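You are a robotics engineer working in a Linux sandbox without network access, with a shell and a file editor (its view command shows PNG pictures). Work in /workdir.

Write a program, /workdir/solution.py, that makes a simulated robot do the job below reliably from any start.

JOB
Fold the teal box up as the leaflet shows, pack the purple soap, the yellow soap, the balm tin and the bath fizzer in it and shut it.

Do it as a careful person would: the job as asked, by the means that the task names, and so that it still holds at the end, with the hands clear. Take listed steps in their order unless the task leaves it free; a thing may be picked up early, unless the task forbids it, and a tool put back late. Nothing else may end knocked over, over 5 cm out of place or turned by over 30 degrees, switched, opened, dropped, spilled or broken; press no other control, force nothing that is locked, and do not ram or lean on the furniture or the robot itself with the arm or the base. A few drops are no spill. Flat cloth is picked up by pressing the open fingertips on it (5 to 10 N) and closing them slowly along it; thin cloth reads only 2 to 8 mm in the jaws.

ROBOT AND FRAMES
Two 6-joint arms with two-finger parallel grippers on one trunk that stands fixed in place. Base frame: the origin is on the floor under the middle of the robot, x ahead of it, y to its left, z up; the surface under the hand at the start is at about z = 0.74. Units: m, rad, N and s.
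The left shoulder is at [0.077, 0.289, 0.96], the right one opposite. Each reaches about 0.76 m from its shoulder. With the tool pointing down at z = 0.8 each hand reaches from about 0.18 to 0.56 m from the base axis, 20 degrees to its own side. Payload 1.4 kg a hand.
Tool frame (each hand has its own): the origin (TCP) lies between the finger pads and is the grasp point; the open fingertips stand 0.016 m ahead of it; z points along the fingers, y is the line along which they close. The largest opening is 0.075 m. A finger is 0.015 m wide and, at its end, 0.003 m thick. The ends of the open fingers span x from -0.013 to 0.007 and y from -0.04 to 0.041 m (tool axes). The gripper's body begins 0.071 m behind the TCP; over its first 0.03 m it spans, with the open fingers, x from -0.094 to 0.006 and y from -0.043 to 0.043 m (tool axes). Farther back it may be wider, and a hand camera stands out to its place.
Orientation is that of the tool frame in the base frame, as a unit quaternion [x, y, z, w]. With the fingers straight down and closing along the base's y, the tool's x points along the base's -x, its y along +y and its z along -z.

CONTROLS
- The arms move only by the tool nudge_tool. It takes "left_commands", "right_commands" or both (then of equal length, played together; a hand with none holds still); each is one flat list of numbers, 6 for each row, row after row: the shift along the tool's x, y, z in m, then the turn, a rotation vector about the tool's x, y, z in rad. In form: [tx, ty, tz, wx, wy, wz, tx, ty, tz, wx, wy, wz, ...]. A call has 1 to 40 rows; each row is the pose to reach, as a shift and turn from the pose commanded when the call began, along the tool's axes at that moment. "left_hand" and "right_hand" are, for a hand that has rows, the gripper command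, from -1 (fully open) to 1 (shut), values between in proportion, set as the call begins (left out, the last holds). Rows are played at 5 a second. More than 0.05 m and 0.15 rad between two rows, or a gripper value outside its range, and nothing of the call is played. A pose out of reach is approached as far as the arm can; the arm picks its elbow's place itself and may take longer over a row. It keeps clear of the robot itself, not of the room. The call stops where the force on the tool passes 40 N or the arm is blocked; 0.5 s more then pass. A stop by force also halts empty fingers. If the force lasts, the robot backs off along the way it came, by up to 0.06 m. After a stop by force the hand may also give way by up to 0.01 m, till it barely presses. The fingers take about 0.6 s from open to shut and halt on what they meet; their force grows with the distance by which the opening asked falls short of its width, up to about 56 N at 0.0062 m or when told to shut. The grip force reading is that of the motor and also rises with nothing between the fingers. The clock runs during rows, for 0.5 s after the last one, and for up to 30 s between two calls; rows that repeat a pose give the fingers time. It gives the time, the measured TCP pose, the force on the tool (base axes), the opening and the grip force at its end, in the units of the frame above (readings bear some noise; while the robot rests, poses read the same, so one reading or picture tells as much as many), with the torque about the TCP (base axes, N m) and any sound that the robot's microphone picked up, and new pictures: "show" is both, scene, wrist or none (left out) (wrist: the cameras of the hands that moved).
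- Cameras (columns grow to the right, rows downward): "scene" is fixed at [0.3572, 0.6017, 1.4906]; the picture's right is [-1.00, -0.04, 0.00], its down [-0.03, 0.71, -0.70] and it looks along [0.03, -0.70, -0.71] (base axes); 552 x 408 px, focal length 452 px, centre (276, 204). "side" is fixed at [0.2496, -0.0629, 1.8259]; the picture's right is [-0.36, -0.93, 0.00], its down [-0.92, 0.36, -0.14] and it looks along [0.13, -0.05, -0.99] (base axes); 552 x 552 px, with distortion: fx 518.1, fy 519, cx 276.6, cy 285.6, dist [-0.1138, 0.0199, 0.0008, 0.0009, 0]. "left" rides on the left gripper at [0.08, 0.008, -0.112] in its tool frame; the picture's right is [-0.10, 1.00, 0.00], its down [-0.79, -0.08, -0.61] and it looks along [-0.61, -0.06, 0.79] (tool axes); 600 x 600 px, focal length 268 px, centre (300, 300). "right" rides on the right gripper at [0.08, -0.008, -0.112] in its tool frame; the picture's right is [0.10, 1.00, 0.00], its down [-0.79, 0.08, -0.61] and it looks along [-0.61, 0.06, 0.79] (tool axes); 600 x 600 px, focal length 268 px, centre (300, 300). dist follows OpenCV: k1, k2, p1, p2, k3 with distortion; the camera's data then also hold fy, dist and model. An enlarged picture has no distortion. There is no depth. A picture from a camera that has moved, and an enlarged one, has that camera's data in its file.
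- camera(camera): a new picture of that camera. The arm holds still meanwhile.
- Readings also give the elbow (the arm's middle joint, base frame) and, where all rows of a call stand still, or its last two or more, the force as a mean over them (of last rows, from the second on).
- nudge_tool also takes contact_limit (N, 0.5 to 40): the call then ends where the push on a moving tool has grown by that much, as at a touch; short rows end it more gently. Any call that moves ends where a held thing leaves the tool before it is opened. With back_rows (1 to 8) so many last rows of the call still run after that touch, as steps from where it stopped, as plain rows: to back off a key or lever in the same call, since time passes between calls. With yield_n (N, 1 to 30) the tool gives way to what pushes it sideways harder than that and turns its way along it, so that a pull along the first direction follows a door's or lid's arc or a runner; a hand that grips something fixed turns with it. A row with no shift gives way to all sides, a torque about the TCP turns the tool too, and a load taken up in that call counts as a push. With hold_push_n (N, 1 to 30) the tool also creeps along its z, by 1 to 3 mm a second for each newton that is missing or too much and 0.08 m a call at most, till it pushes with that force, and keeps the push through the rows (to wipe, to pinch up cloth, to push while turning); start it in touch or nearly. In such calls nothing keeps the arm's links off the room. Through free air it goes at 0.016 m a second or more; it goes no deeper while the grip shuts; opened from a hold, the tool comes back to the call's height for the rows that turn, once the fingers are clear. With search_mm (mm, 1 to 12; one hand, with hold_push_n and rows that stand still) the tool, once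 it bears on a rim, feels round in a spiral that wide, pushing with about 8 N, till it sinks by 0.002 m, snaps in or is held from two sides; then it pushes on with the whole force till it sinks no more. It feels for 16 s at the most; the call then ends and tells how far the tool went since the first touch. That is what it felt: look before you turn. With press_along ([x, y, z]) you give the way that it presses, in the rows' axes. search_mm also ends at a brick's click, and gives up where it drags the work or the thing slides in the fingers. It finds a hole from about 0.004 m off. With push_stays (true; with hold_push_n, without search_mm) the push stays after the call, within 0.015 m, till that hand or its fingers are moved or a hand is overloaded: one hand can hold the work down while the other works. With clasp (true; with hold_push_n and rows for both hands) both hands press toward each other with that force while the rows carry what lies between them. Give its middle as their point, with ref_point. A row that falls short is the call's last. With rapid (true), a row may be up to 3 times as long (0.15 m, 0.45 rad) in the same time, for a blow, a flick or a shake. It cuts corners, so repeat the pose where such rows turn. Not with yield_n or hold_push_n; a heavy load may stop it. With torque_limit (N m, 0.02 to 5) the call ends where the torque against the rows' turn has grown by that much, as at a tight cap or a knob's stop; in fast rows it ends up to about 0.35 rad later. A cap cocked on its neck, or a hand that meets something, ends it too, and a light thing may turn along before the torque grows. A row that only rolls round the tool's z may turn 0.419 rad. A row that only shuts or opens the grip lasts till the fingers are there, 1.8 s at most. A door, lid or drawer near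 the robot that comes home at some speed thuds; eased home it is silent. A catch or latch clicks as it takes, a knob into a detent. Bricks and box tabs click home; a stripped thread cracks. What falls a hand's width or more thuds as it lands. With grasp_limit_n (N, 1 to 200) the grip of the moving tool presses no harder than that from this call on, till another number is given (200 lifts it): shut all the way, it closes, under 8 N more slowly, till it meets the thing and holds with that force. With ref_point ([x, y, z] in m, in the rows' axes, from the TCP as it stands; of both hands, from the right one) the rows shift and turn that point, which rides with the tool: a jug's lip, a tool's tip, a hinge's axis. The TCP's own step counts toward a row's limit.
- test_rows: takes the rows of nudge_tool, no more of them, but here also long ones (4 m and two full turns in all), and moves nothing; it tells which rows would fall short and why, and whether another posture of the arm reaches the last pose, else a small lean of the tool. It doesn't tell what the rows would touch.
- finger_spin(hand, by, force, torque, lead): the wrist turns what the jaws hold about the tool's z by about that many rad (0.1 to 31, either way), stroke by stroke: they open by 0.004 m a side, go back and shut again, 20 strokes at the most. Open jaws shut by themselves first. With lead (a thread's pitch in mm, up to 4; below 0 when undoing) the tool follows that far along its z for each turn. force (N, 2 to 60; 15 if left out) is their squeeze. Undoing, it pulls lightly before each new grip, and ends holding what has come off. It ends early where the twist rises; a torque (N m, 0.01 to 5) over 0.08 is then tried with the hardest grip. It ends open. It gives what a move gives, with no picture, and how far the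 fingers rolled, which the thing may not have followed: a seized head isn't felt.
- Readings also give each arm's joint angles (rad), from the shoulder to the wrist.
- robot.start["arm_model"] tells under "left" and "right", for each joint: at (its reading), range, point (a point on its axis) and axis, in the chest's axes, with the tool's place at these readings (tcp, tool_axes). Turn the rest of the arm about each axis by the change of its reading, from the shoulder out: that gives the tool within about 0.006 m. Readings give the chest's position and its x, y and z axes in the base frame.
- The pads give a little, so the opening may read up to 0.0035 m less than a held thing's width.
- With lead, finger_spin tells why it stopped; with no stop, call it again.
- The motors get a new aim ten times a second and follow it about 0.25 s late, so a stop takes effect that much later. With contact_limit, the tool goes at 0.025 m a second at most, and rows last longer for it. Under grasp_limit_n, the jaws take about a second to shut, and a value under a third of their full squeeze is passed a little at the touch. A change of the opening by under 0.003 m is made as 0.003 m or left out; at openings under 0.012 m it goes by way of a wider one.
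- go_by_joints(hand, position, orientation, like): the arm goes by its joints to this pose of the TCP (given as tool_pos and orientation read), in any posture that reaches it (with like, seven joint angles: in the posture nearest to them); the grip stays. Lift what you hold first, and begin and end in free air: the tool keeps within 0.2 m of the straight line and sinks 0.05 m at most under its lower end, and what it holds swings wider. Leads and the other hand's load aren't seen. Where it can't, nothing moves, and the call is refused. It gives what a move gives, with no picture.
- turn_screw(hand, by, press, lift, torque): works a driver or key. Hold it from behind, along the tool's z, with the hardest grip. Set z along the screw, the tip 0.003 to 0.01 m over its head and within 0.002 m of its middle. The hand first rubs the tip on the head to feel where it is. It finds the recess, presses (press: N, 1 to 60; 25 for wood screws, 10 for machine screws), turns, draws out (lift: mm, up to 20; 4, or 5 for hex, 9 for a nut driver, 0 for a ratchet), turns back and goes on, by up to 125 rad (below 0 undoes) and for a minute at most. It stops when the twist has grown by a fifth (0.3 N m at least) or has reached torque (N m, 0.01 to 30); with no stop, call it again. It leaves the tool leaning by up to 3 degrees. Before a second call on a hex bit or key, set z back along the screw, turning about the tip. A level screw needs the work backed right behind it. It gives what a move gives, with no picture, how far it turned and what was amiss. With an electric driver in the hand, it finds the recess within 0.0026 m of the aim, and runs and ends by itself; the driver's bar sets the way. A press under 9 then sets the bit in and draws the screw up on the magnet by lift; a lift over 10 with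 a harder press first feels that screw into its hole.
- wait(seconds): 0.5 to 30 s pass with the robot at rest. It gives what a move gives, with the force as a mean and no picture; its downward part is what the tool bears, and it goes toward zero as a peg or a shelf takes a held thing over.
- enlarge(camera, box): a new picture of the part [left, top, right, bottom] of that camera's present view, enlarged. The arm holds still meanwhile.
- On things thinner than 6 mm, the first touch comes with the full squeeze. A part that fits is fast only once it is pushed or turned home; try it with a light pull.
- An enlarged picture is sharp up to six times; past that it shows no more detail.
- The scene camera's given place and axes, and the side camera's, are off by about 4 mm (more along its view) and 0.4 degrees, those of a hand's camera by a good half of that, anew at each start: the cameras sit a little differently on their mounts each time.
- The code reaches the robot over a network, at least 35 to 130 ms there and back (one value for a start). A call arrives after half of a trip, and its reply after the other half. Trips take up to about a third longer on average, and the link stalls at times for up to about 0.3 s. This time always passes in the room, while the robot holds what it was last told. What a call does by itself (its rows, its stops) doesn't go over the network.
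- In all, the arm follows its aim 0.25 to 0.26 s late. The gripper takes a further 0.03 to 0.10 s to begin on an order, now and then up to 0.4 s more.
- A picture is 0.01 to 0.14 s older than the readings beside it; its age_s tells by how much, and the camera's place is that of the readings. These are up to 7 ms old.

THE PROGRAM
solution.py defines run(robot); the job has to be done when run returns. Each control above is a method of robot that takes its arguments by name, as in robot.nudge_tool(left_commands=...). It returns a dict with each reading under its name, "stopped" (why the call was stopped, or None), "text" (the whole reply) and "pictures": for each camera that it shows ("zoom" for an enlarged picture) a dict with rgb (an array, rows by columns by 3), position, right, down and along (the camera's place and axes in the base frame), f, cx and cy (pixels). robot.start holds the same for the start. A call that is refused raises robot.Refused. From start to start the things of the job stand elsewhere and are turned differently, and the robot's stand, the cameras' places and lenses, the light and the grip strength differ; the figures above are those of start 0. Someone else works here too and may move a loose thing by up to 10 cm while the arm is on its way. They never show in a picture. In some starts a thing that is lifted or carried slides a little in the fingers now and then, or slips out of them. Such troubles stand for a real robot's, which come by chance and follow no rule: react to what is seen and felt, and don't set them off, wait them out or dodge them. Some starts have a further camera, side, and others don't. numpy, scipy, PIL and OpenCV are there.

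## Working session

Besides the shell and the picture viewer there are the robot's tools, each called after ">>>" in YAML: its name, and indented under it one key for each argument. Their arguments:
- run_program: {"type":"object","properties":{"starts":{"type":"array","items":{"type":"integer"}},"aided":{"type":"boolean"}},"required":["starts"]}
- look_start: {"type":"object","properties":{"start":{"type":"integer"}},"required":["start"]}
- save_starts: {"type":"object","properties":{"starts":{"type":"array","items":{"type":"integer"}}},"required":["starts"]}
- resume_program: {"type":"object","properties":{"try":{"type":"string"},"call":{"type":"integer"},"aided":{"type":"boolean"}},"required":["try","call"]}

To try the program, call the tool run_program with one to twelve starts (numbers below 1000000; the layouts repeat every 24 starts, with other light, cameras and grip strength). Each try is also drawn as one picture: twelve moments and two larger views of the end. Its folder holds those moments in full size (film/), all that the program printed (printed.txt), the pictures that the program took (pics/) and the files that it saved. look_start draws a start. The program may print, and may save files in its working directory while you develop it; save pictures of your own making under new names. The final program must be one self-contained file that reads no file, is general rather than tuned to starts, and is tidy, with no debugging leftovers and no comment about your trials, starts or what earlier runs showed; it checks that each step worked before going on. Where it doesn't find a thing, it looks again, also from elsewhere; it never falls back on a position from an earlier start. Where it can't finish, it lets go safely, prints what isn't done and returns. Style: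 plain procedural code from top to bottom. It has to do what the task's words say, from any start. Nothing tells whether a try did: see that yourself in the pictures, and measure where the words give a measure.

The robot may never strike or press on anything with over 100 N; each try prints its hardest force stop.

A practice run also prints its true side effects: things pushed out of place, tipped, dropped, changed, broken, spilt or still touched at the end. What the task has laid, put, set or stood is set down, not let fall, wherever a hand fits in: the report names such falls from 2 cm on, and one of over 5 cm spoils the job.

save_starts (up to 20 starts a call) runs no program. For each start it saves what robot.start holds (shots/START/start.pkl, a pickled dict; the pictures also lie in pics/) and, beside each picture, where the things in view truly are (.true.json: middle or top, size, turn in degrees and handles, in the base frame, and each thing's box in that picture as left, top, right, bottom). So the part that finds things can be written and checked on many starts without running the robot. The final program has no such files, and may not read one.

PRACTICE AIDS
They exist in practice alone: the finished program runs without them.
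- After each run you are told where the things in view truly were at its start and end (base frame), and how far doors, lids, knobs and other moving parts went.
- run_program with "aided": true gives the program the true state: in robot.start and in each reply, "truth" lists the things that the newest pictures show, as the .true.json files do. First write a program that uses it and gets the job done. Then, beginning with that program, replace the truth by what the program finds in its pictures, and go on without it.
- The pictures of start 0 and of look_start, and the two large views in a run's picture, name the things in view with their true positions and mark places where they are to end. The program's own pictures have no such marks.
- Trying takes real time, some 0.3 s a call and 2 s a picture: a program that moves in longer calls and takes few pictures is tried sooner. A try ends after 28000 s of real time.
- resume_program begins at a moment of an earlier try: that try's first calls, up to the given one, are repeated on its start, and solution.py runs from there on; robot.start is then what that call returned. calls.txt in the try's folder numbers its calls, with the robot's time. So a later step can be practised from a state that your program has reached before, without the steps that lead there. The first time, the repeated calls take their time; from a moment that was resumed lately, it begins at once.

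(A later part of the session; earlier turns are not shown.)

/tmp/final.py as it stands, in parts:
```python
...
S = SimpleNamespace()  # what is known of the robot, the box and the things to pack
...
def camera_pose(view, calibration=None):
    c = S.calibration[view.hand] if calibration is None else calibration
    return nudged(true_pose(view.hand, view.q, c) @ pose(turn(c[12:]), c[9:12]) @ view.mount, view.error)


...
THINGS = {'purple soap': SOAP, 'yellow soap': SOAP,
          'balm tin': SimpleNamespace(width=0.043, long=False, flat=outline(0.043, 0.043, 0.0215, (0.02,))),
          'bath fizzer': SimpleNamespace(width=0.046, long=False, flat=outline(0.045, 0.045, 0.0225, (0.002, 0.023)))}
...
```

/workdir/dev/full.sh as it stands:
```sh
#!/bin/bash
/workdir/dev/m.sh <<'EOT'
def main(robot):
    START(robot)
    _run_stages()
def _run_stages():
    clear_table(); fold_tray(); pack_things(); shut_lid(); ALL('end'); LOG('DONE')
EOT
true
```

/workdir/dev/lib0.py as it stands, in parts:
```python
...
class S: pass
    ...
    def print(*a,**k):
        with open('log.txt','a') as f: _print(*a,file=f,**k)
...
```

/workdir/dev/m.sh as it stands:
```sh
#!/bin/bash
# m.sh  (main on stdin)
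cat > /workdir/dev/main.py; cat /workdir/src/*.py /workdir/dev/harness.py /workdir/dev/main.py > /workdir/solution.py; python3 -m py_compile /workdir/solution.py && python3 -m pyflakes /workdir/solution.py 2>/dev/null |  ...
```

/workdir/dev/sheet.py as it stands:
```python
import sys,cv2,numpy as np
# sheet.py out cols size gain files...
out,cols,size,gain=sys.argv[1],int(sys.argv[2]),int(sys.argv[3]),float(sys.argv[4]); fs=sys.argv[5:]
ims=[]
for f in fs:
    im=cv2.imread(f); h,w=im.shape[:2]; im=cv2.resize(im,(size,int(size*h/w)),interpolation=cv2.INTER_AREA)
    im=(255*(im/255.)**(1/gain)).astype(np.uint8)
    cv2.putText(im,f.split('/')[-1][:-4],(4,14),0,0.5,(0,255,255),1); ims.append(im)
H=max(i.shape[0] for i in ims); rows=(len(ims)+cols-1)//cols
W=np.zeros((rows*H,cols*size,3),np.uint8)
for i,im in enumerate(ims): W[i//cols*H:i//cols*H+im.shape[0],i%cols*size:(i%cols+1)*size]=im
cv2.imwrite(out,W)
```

```bash
cd /workdir && python3 dev/sheet.py /tmp/s.png 4 330 1.3 runs/125_start12/pics/{119_right,121_right,126_right,133_right}.png runs/125_start13/pics/{150_left,153_left,161_left,165_left}.png runs/125_start21/pics/{150_right,152_right,157_right,164_right}.png; cat dev/harness.py; cat dev/geo.py; cat runs/125_start12/pics/119_right.json
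```

```text
import pickle, os, traceback
np.set_printoptions(precision=4, suppress=True, linewidth=200)
def LOG(*a):
    with open('log.txt','a') as f: print('%.0f'%S.reply['t'],*[round(float(x),3) if isinstance(x,(float,np.floating)) else x for x in a],file=f)
class Spy:
    def __init__(s,r,n=0): s.r=r; s.n=n; s.start=r.start; s.Refused=r.Refused; s.truth={}; s.take(r.start)
    def take(s,r):
        if 'truth' in r: s.fresh={('tuck' if 'flap' in t['name'] else t['name'].replace('teal box ','').replace('teal ','').replace('lid wing','wing')):t for t in r['truth']}; s.truth.update(s.fresh)
    def __getattr__(s,k):
        def f(**kw):
            r=getattr(s.r,k)(**kw); s.n+=1; s.take(r)
            if k in('nudge_tool','wait'):
                if r['stopped'] or 'out of reach' in r['text']:
                    LOG('!!STOP',s.n,r['stopped'],[l[-110:] for l in r['text'].split('\n') if 'reach' in l]); S.stops=getattr(S,'stops',0)+1
                    if S.stops>getattr(S,'max_stops',8): raise RuntimeError('stops')
                for l in r['text'].split('\n'):
                    if any(w in l.lower() for w in('sound','click','thud','crack','heard','leant')): LOG('!!',l[:150])
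            return r
        return f
def TRUE(cam,*names):
    if not S.robot.truth: return None
    S.robot.camera(camera=cam); f=S.robot.fresh
    return ' '.join('%s=%s'%(''.join(w[0] for w in n.split()) if ' ' in n else n,f[n].get('now',f[n].get('centre')) if n in f else '?') for n in names)
def ALL(tag=''):
    if not S.robot.truth: return
    t={}
    for c in ('left','right','scene'): S.robot.camera(camera=c); t.update(S.robot.fresh)
    LOG(tag,' '.join('%s=%s'%(''.join(w[0] for w in n.split()) if ' ' in n else n,v['now']) for n,v in sorted(t.items()) if 'now' in v and abs(v['now'])>0.5),[t['box'][k] for k in('centre','yaw','tilt')] if 'box' in t else '')
def SNAP(tag,cams=('scene',),half=90,at=(0,0,0.04)):
    for c in cams:
        if c in HANDS: im=S.robot.camera(camera=c)['pictures'][c]['rgb']
        else:
            p=S.robot.start['pictures'].get(c) or S.fixed.get(c)
            if p is None: continue
            d=apply(box_frame(),at)-p['position']; z=d@p['along']; u,v=p['cx']+p['f']*(d@p['right'])/z,p['cy']+p['f']*(d@p['down'])/z
            im=S.robot.enlarge(camera=c,box=[int(max(0,u-half)),int(max(0,v-half*.74)),int(min(552,u+half)),int(min(408 if c=='scene' else 552,v+half*.74))])['pictures']['zoom']['rgb']
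        S.snaps=getattr(S,'snaps',0)+1
        cv2.imwrite('snap%02d_%s_%s.png'%(S.snaps,tag,c[:2]),im[...,::-1])
def CHECK(name):
    pickle.dump(({k:v for k,v in vars(S).items() if k not in('robot','reply','snaps')},S.robot.n,S.robot.truth),open('ck_'+name+'.pkl','wb')); LOG('== checkpoint',name,'call',S.robot.n)
def START(robot,ck=None):
    begin(Spy(robot)); S.fixed={c:{k:v for k,v in p.items() if k!='rgb'} for c,p in robot.start['pictures'].items()}
    if ck:
        d,n,t=pickle.load(open('/workdir/runs/'+ck+'.pkl','rb')); vars(S).update(d); S.robot.n=n; S.robot.truth={**t,**S.robot.truth}
_run = run
def run(robot):
    try: main(robot)
    except Exception: LOG(traceback.format_exc()[-900:])
def ZOOM(h,tag,point,half=30):
    p=S.robot.camera(camera=h)['pictures'][h]; d=apply(reading(h),point)-p['position']; z=d@p['along']; u,v=p['cx']+p['f']*(d@p['right'])/z,p['cy']+p['f']*(d@p['down'])/z
    im=S.robot.enlarge(camera=h,box=[int(u-half),int(v-half),int(u+half),int(v+half)])['pictures']['zoom']['rgb']
    S.snaps=getattr(S,'snaps',0)+1; cv2.imwrite('snap%02d_%s.png'%(S.snaps,tag),im[...,::-1])
_play = play_rows
def play_rows(rows, gap, options):
    for h, r in rows.items():
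        q = np.array(r); over = np.maximum(JOINT_LOW - q, q - JOINT_HIGH).max(0)
        if over.max() > -0.02: LOG('!!LIMIT', h, 'joint', int(over.argmax()) + 1, round(float(np.degrees(over.max())), 1), 'call', S.robot.n + 1, traceback.extract_stack()[-3].name)
    _play(rows, gap, options)
_locate = locate
def locate(views, hinges=()):
    import copy
    before = copy.deepcopy({k: v for k, v in vars(S).items() if k not in ('robot', 'reply')})
    raw = copy.deepcopy(views)
    ok = _locate(views, hinges)
    a = agreement(views) if ok else 0
    if not ok or a < 0.975 or sum(v.matches for v in views) < 80:
        LOG('!!LOOK', ok, a, [v.matches for v in views], 'call', S.robot.n)
        if not ok: pickle.dump((before, raw, hinges), open('look%d.pkl' % S.robot.n, 'wb'))
    return ok

FRONT = ('front wall', 'wall top', 'inner wall')
LID = ('back wall', 'lid', 'tuck', 'left wing', 'right wing')
def TELL(tag):
    LOG(tag, jaws('right'), TRUE('right', *FRONT, 'left side', 'right side', 'left front ear', 'right front ear'), in_hinge('right', hinge('front'), -jaws('right') / 2 - 0.002), felt('right').round(1))
def TELL_LID(tag):
    LOG(tag, TRUE('left', 'back wall', 'lid', 'tuck'), in_hinge('right', hinge('front'), 0.017), felt('right').round(1))
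def AUTO(robot):
    import glob
    r=robot.start; best=[]
    for f in glob.glob('/workdir/runs/*/log.txt'):
        if int(f.split('/')[-2][:3])<91: continue
        for l in open(f):
            w=l.split()
            if '== checkpoint' in l and abs(float(w[0])-r['t'])<2:
                ck=f.split('/')[-2]+'/ck_'+w[3]; d=pickle.load(open('/workdir/runs/'+ck+'.pkl','rb'))[0]
                best.append((np.linalg.norm(d['at']-np.r_[r['left_tool_pos'],r['right_tool_pos']]) if 'at' in d else 1e-3+sum(np.linalg.norm(d['command'][h][:3,3]-r[h+'_tool_pos']) for h in HANDS),ck))
    START(robot,min(best)[1]); LOG('## from',sorted(best)[:3])
_CHECK=CHECK
def CHECK(name):
    S.at=np.r_[S.reply['left_tool_pos'],S.reply['right_tool_pos']]; _CHECK(name)
import sys, pickle, glob
exec(''.join(open(f).read() for f in sorted(glob.glob('/workdir/src/*.py'))))
np.set_printoptions(precision=4, suppress=True, linewidth=200)
from scipy.spatial.distance import cdist
def LOG(*a): pass
def nominal(place):
    S.calibration={h:np.zeros(15) for h in HANDS}; S.place=np.array(place); S.folds={n:0.0 for n in PANELS}
def seg(a,b,r,n=6): return [(*(np.array(a)+t*(np.array(b)-np.array(a))),r) for t in np.linspace(0,1,n)]
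_HB={}
def hand_balls(M,gap=0.0):
    if gap not in _HB:
        L=[]
        for y in (-0.038,0,0.038):
            for z in (-0.076,-0.1): L+=seg((-0.089,y,z),(0.001,y,z),0.006,5)
        L+=seg((-0.044,0,-0.125),(-0.044,0,-0.2),0.034,4)
        L+=seg((0,0,-0.1),(0.08,0,-0.118),0.008,5)+[(0.085,0,-0.118,0.018)]
        for s in (1,-1):
            L+=seg((0.004,s*(gap/2+0.001),0.014),(0.002,s*(gap/2+0.022),-0.066),0.003,7)+seg((-0.003,s*(gap/2+0.001),0.014),(-0.088,s*(gap/2+0.022),-0.066),0.003,9)
            L+=seg((0.002,s*(gap/2+0.022),-0.066),(-0.088,s*(gap/2+0.022),-0.066),0.004,5)
        _HB[gap]=np.array(L)
    L=_HB[gap].copy(); L[:,:3]=apply(M,L[:,:3]); return L
def body_clear(h,M,gap=0.0):
    b=balls(h,M,gap)[15:]; d=np.maximum(0,np.c_[b[:,0]-0.14,np.abs(b[:,2]-0.89)-0.03]); return (np.linalg.norm(d,axis=1)-b[:,3]).min()
def balls(h,M,gap=0.0):
    q=ik(h,M); s=SIGN[h]; A=turn([0,0,-s*q[0]]); o=np.array([0.06,0.3*s,0.96])
    a=[q[1],q[1]+q[2]-BEND,q[1]+q[2]+q[3]]; d=[A@[np.sin(t),0,np.cos(t)] for t in a]
    p0=o+A@[0.02,0,0]; p1=p0+UPPER*d[0]; p2=p1+FORE*d[1]; p3=p2+WRIST*d[2]
    fwd=A@[-np.cos(a[2]),0,np.sin(a[2])]; lat=A@[0,1,0]
    L=seg(p0,p1,0.04)+seg(p1,p2,0.035,9)+seg(p2-0.02*lat,p2+0.02*lat,0.036,3)+seg(p3,p3+0.075*fwd,0.034,4)+seg(p2,p3+0.04*fwd,0.025,4)
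    return np.r_[np.array(L),hand_balls(M,gap)]
def clearance(ML,MR,gl=0.0,gr=0.0):
    a,b=balls('left',ML,gl),balls('right',MR,gr); D=cdist(a[:,:3],b[:,:3])-a[:,3:]-b[:,3]
    return D.min()
def wall_clear(M,gap=0.0,names=('front','inner','left side','right side','left back ear','right back ear')):
    P=panel_poses(S.place,S.folds); pts=np.concatenate([apply(P[n],PANELS[n].rim) for n in names]); b=hand_balls(M,gap)
    return (cdist(pts,b[:,:3])-b[:,3]).min()
def tray():
    S.folds.update({'front':90,'top':90,'inner':90,**{h+e:90 for h in HANDS for e in (' side',' front ear',' back ear')}})
{"position": [0.3749, -0.3364, 0.8869], "right": [-0.2505, 0.966, -0.0643], "down": [0.3313, 0.1479, 0.9319], "along": [0.9097, 0.212, -0.357], "f": 268.4, "cx": 300.0, "cy": 300.0, "age_s": 0.046}
```

View /tmp/s.png

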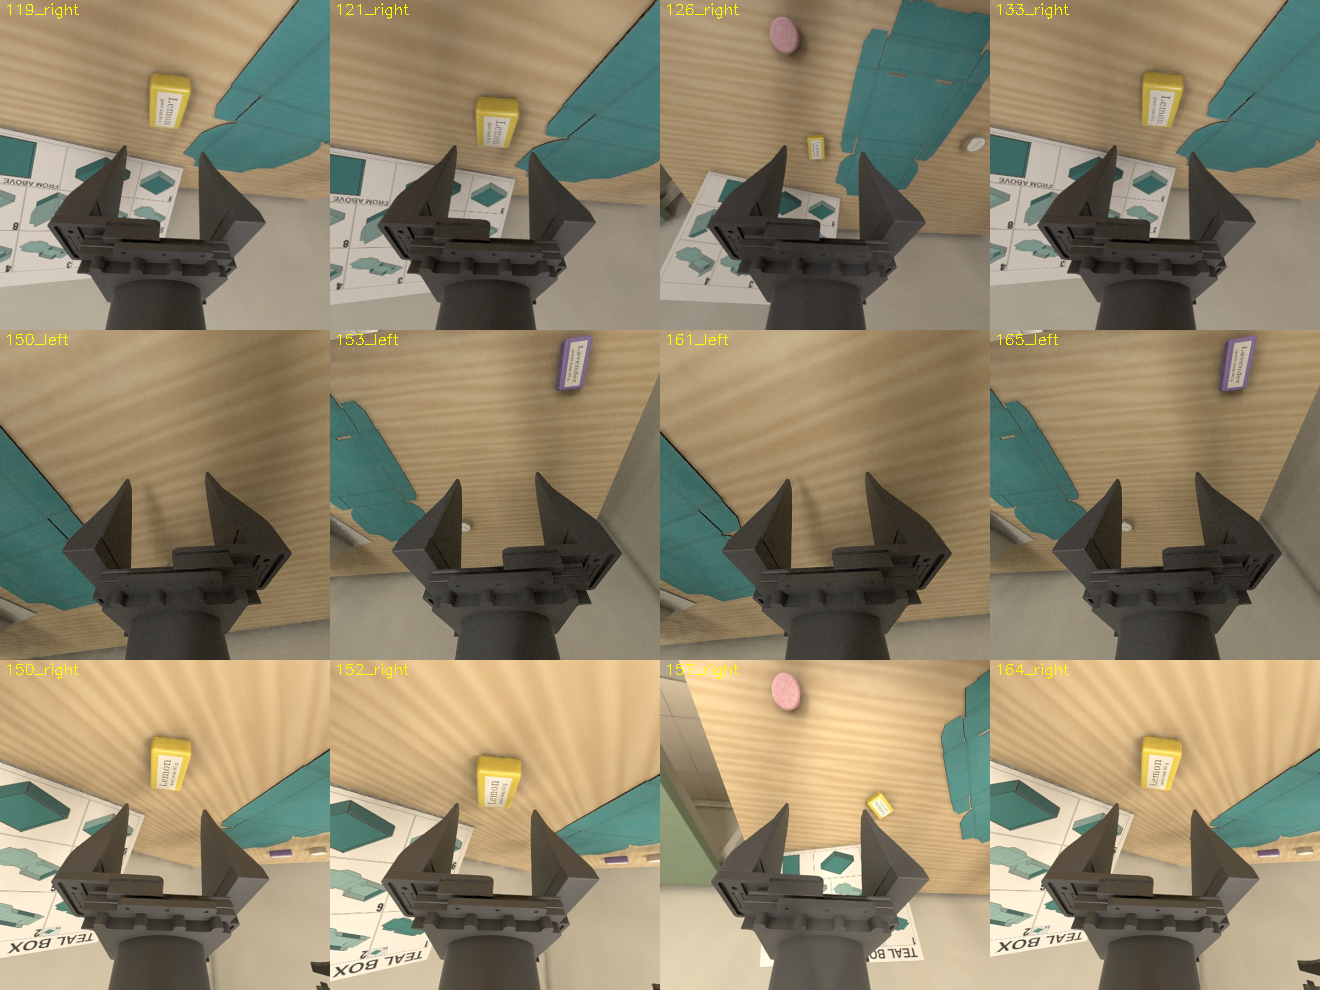

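>>> save_starts:
  starts: [12,13,14,15,16,17,18,19,20,21,22,23]

```text
shots/12: start.pkl, pics/000_scene.true.json, pics/000_right.true.json, pics/000_left.true.json, pics/000_side.true.json
shots/13: start.pkl, pics/000_scene.true.json, pics/000_right.true.json, pics/000_left.true.json, pics/000_side.true.json
shots/14: start.pkl, pics/000_scene.true.json, pics/000_right.true.json, pics/000_left.true.json, pics/000_side.true.json
shots/15: start.pkl, pics/000_scene.true.json, pics/000_right.true.json, pics/000_left.true.json, pics/000_side.true.json
shots/16: start.pkl, pics/000_scene.true.json, pics/000_right.true.json, pics/000_left.true.json, pics/000_side.true.json
shots/17: start.pkl, pics/000_scene.true.json, pics/000_right.true.json, pics/000_left.true.json, pics/000_side.true.json
shots/18: start.pkl, pics/000_scene.true.json, pics/000_right.true.json, pics/000_left.true.json, pics/000_side.true.json
shots/19: start.pkl, pics/000_scene.true.json, pics/000_right.true.json, pics/000_left.true.json, pics/000_side.true.json
shots/20: start.pkl, pics/000_scene.true.json, pics/000_right.true.json, pics/000_left.true.json, pics/000_side.true.json
shots/21: start.pkl, pics/000_scene.true.json, pics/000_right.true.json, pics/000_left.true.json, pics/000_side.true.json
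shots/22: start.pkl, pics/000_scene.true.json, pics/000_right.true.json, pics/000_left.true.json, pics/000_side.true.json
shots/23: start.pkl, pics/000_scene.true.json, pics/000_right.true.json, pics/000_left.true.json, pics/000_side.true.json
```

```bash
cd /workdir && cat > dev/layouts.py <<'EOF'
import json,glob,pickle
L={}
for s in range(24):
    t={}
    for f in glob.glob(f'/workdir/shots/{s}/pics/*.true.json'):
        d=json.load(open(f))
        for x in (d if isinstance(d,list) else d.get('things',d)): t[x['name']]=x
    L[s]=t
if __name__=='__main__':
    print([n for n in L[12] if 'teal' not in n])
    for s,t in L.items():
        def f(n):
            if n not in t: return ' '*18
            c=t[n].get('centre') or t[n].get('top'); return '%5.2f %5.2f %4d |'%(c[0],c[1],t[n].get('yaw',0))
        leaf=[n for n in t if 'leaf' in n or 'sheet' in n]
        print('%2d'%s,*[f(n) for n in ['teal box','purple soap','balm tin','yellow soap','bath fizzer']+leaf[:1]],[n for n in t if 'teal' not in n and n not in('purple soap','balm tin','yellow soap','bath fizzer') and n not in leaf], len(glob.glob(f'/workdir/shots/{s}/pics/*.true.json')))
EOF
python3 dev/layouts.py; python3 dev/sheet.py /tmp/s.png 4 340 1.2 shots/{12,13,14,15,16,17,18,19,20,21,22,23}/pics/000_side.png
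```

```text
['purple soap', 'yellow soap', 'balm tin', 'bath fizzer']
 0  0.39  0.01 -111 |  0.43  0.18  137 |  0.24  0.23  130 |  0.25 -0.27 -175 |  0.49 -0.27  159 | [] 4
 1  0.42  0.08  -86 |  0.52  0.27    9 |  0.34  0.29  -80 |  0.41 -0.38  153 |  0.62 -0.14  -24 | [] 4
 2  0.34  0.04  -92 |  0.29  0.37 -171 |  0.49  0.25 -131 |  0.24 -0.25  -47 |  0.36 -0.21 -140 | [] 4
 3  0.39  0.05  -48 |  0.44  0.32  -97 |  0.27  0.35  -93 |  0.38 -0.25  100 |  0.50 -0.26 -157 | [] 4
 4  0.46 -0.06 -102 |  0.37  0.29   32 |  0.61  0.09  100 |  0.52 -0.26 -139 |  0.49 -0.42   87 | [] 4
 5  0.31  0.04 -113 |  0.26  0.31  -16 |  0.51  0.14   39 |  0.24 -0.38   60 |  0.23 -0.25  128 | [] 4
 6  0.44 -0.01  -96 |  0.41  0.21  -13 |  0.59  0.20   30 |  0.42 -0.25  -63 |  0.31 -0.25   74 | [] 4
 7  0.34 -0.02 -121 |  0.29  0.19  -87 |  0.44  0.22 -100 |  0.47 -0.31  113 |  0.37 -0.28   64 | [] 4
 8  0.38  0.05  -90 |  0.28  0.38  131 |  0.34  0.26   87 |  0.31 -0.12   79 |  0.25 -0.20   98 | [] 4
 9  0.34  0.03  -99 |  0.29  0.33 -101 |  0.31  0.23  -78 |  0.37 -0.21  -84 |  0.49 -0.16   17 | [] 4
10  0.43  0.08  -94 |  0.53  0.32 -108 |  0.38  0.33  -15 |  0.51 -0.26  133 |  0.49 -0.11   73 | [] 4
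11  0.41  0.03 -126 |  0.37  0.39  -16 |  0.33  0.27 -158 |  0.26 -0.21   79 |  0.43 -0.18  -51 | [] 4
12  0.40 -0.11  -92 |  0.37  0.14 -145 |  0.46  0.10  163 |  0.51 -0.30    7 |  0.25 -0.31  136 | [] 4
13  0.44 -0.09  -87 |  0.44  0.17  -26 |  0.67  0.16   65 |  0.44 -0.32   88 |  0.38 -0.40  -91 | [] 4
14  0.53  0.01   72 |  0.45  0.30 -144 |  0.58  0.20 -158 |  0.29 -0.19  176 |  0.50 -0.20   80 | [] 4
15  0.31 -0.08  -82 |  0.37  0.19 -121 |  0.42  0.28   32 |  0.32 -0.29   60 |  0.27 -0.44  140 | [] 4
16  0.45 -0.14 -100 |  0.57  0.19   80 |  0.47  0.09  -99 |  0.46 -0.35 -158 |  0.45 -0.51   76 | [] 4
17  0.33 -0.13  -67 |  0.24  0.11 -143 |  0.40  0.20  -34 |  0.32 -0.41  -83 |  0.47 -0.37 -128 | [] 4
18  0.35  0.09  -81 |  0.41  0.44   -5 |  0.39  0.37  179 |  0.31 -0.10   -9 |  0.45 -0.19   85 | [] 4
19  0.44  0.03  -71 |  0.31  0.28  -89 |  0.49  0.28   23 |  0.35 -0.22  142 |  0.46 -0.19  118 | [] 4
20  0.36 -0.08  -95 |  0.26  0.13   87 |  0.49  0.14 -172 |  0.46 -0.25  -81 |  0.55 -0.29 -144 | [] 4
21  0.32  0.10  -52 |  0.25  0.32   91 |  0.45  0.44  -12 |  0.48 -0.16 -135 |  0.37 -0.17 -153 | [] 4
22  0.49 -0.04   95 |  0.31  0.17  -86 |  0.23  0.15 -123 |  0.30 -0.37   18 |  0.56 -0.27   70 | [] 4
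23  0.40  0.15  -91 |  0.28  0.38   52 |  0.38  0.37  -11 |  0.43 -0.12    0 |  0.30 -0.16  -36 | [] 4
```

View /tmp/s.png

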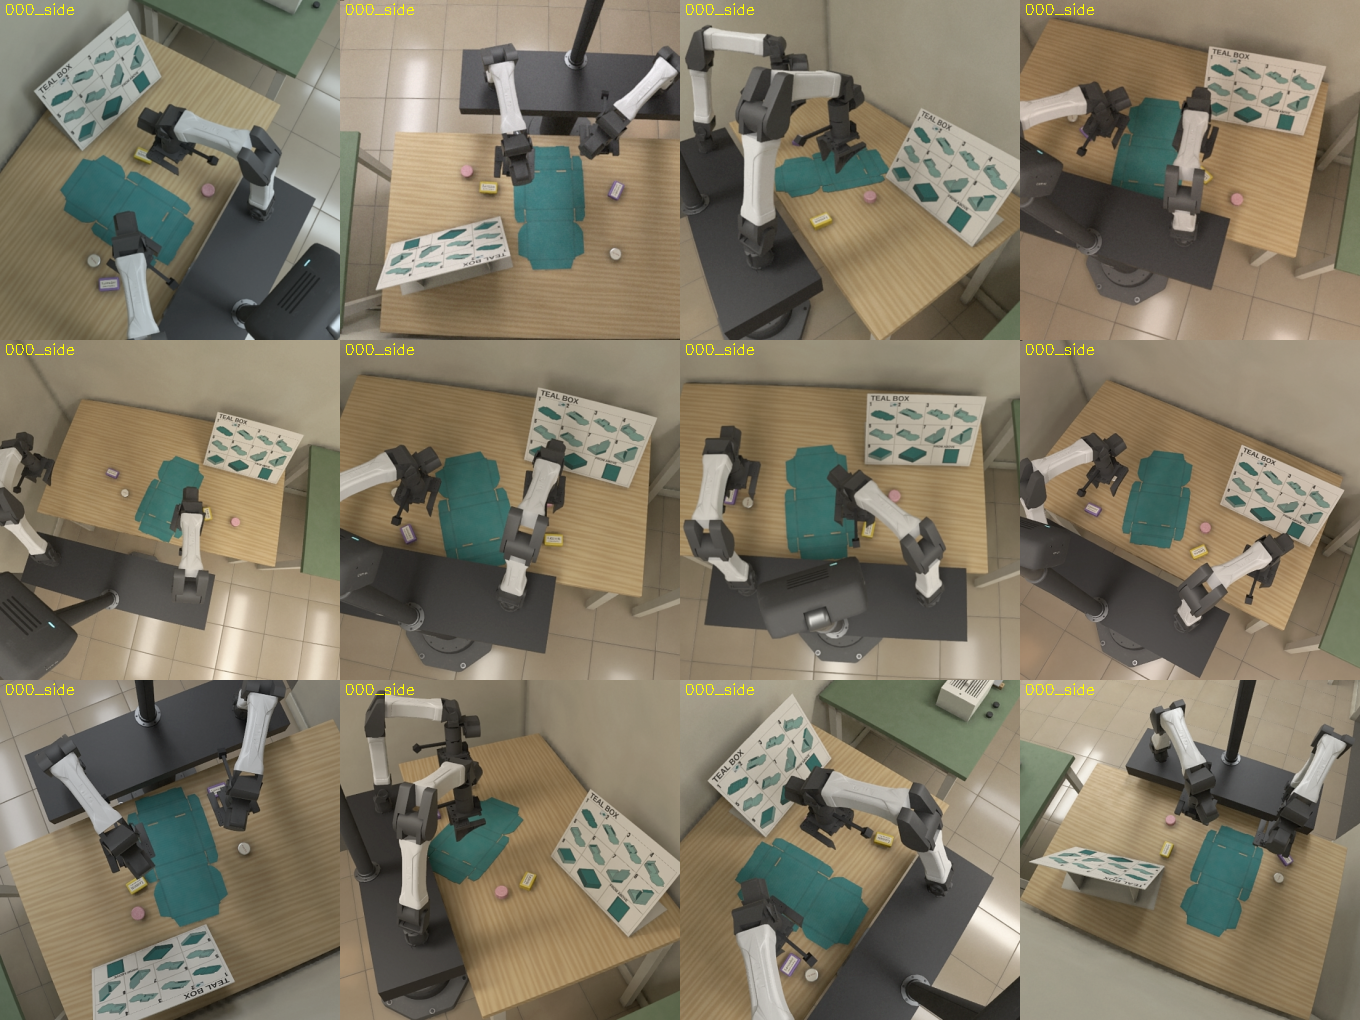

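```bash
cd /workdir && cat >> dev/harness.py <<'EOF'
_spot_things = spot_things
def DUMP(views, tag=''):
    if not S.robot.truth: return
    for v in views:
        S.dumps = getattr(S, 'dumps', 0) + 1
        pickle.dump(dict(rgb=np.float16(v.rgb), C=camera_pose(v), f=v.f, centre=v.centre, hand=v.hand, tag=tag, balance=S.balance,
                         truth={n: S.robot.truth[n] for n in list(THINGS) + ['box'] if n in S.robot.truth}), open('view%03d.pkl' % S.dumps, 'wb'))
def spot_things(views, *a):
    DUMP(views)
    return _spot_things(views, *a)
EOF
cat src/g_run.py; grep -n "LOG\|TELL\|CHECK\|ALL(" src/[c-f]*.py | cut -c1-170; dev/full.sh
```

```text
# ---------------------------------------------------------------- the job

def clear_table():
    persist(find_blank)
    for name in sorted(THINGS, key=lambda n: -abs(S.things.get(n, [0, 1])[1])):
        persist(park, name, tries=8)
    CHECK('cleared')


def fold_tray():
    for step in (crease_side, fold_side, fold_ears):
        for h in HANDS:
            persist(step, h, tries=6)
        CHECK(step.__name__)
    for step in (crease_front, crease_top, lock_front):
        persist(step)
        CHECK(step.__name__)


def pack_things():
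    for name in sorted(THINGS, key=lambda n: abs(S.things[n][1])):
        persist(pack, name, tries=8)
    S.things = {}
    CHECK('packed')


def shut_lid():
    for name in LID_FLAPS:
        persist(fold_flap, name, tries=7)
    CHECK('flaps')
    persist(crease_back)
    CHECK('back')
    persist(shut_box)


def run(robot):
    begin(robot)
    stages = {'making room': clear_table, 'folding the box up': fold_tray, 'packing the things': pack_things,
              'shutting the box': shut_lid}
    for done, stage in enumerate(stages.values()):
        try:
            stage()
        except Failed as failure:
            back_off()
            print(f'Stopped because {failure}. Not done: {", ".join(list(stages)[done:])}.')
            return
    print('The box is folded, packed and shut.')
src/c_box.py:51:            LOG('!!FAILED', step.__name__, [a for a in args if isinstance(a, str)], failure)
src/c_box.py:81:            LOG('found', S.place, {k: round(S.folds[k]) for k in hinges})
src/c_box.py:140:    LOG('gripped', jaws(h))
src/c_box.py:187:    LOG('drag', h, grip[:3, 3], min(ease(h, T @ grip) for T in shifts))
src/d_fold.py:23:    LOG('squeezed', name, jaws(h), S.reply[h + '_finger_force'], in_hinge(h, hinge(name, along), jaws(h) / 2))
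src/d_fold.py:25:    LOG('rolled', jaws(h), S.reply[h + '_finger_force'], TRUE(h, name))
src/d_fold.py:29:    LOG('creased', TRUE(h, name))
src/d_fold.py:57:        LOG('at edge', name, fingertip() - [edge, level], felt(h).round(1), TRUE(h, name))
src/d_fold.py:62:        LOG('lifted', fingertip(), felt(h).round(1), TRUE(h, name))
src/d_fold.py:67:        LOG('pushed', force, fingertip(), felt(h).round(1), TRUE(h, name))
src/d_fold.py:76:    LOG('far', TRUE(h, name), fingertip(), felt(h).round(1))
src/d_fold.py:83:    LOG('set', name, seen, S.folds[name], S.place, TRUE(h, name))
src/d_fold.py:142:    ALL('ears')
src/d_fold.py:175:    LOG('tipped', TRUE('right', 'front wall'))
src/d_fold.py:205:    LOG('gripped', jaws('right'), TRUE('right', *FRONT), in_hinge('right', hinge('front')))
src/d_fold.py:209:    LOG('bent', TRUE('right', *FRONT))
src/d_fold.py:212:    LOG('bent', TRUE('right', *FRONT))
src/d_fold.py:218:    ALL('top')
src/d_fold.py:239:    TELL('up')
src/d_fold.py:241:    TELL('over')
src/d_fold.py:243:    TELL('flat')
src/d_fold.py:248:        TELL('eased')
src/d_fold.py:250:        TELL('bent')
src/d_fold.py:253:    TELL('down')
src/d_fold.py:266:        TELL('pinched')
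src/d_fold.py:272:            TELL(('seat', S.reply['right_finger_force']))
src/d_fold.py:289:    TELL('pressed')
src/e_carry.py:63:        LOG('!!UNSEEN', name)
src/e_carry.py:91:    LOG('round', name, apply(where(h), PAD), felt(h).round(1))
src/e_carry.py:95:    LOG('gripped', name, S.things[name], lean, round(camera), round(last), jaws(h))
src/e_carry.py:114:    LOG('down', name, jaws(h), apply(where(h), PAD), felt(h).round(1))
src/e_carry.py:120:    LOG('lies', name, off)
src/f_lid.py:49:    LOG('lifted', TRUE('left', *LID), felt('left').round(1))
src/f_lid.py:57:    ALL('back')
src/f_lid.py:97:    LOG('raised', S.place, S.folds['lid'], TRUE('left', *LID), in_hinge('left', hinge('back')), felt('left').round(1))
src/f_lid.py:112:    TELL_LID('taken')
src/f_lid.py:119:        TELL_LID((tilt, slope))
src/f_lid.py:125:    TELL_LID('handed')
src/f_lid.py:139:    TELL_LID('down')
src/f_lid.py:152:    LOG('state', [round(cover(views, f)) for f in states])
src/f_lid.py:154:    ALL('lid')
```

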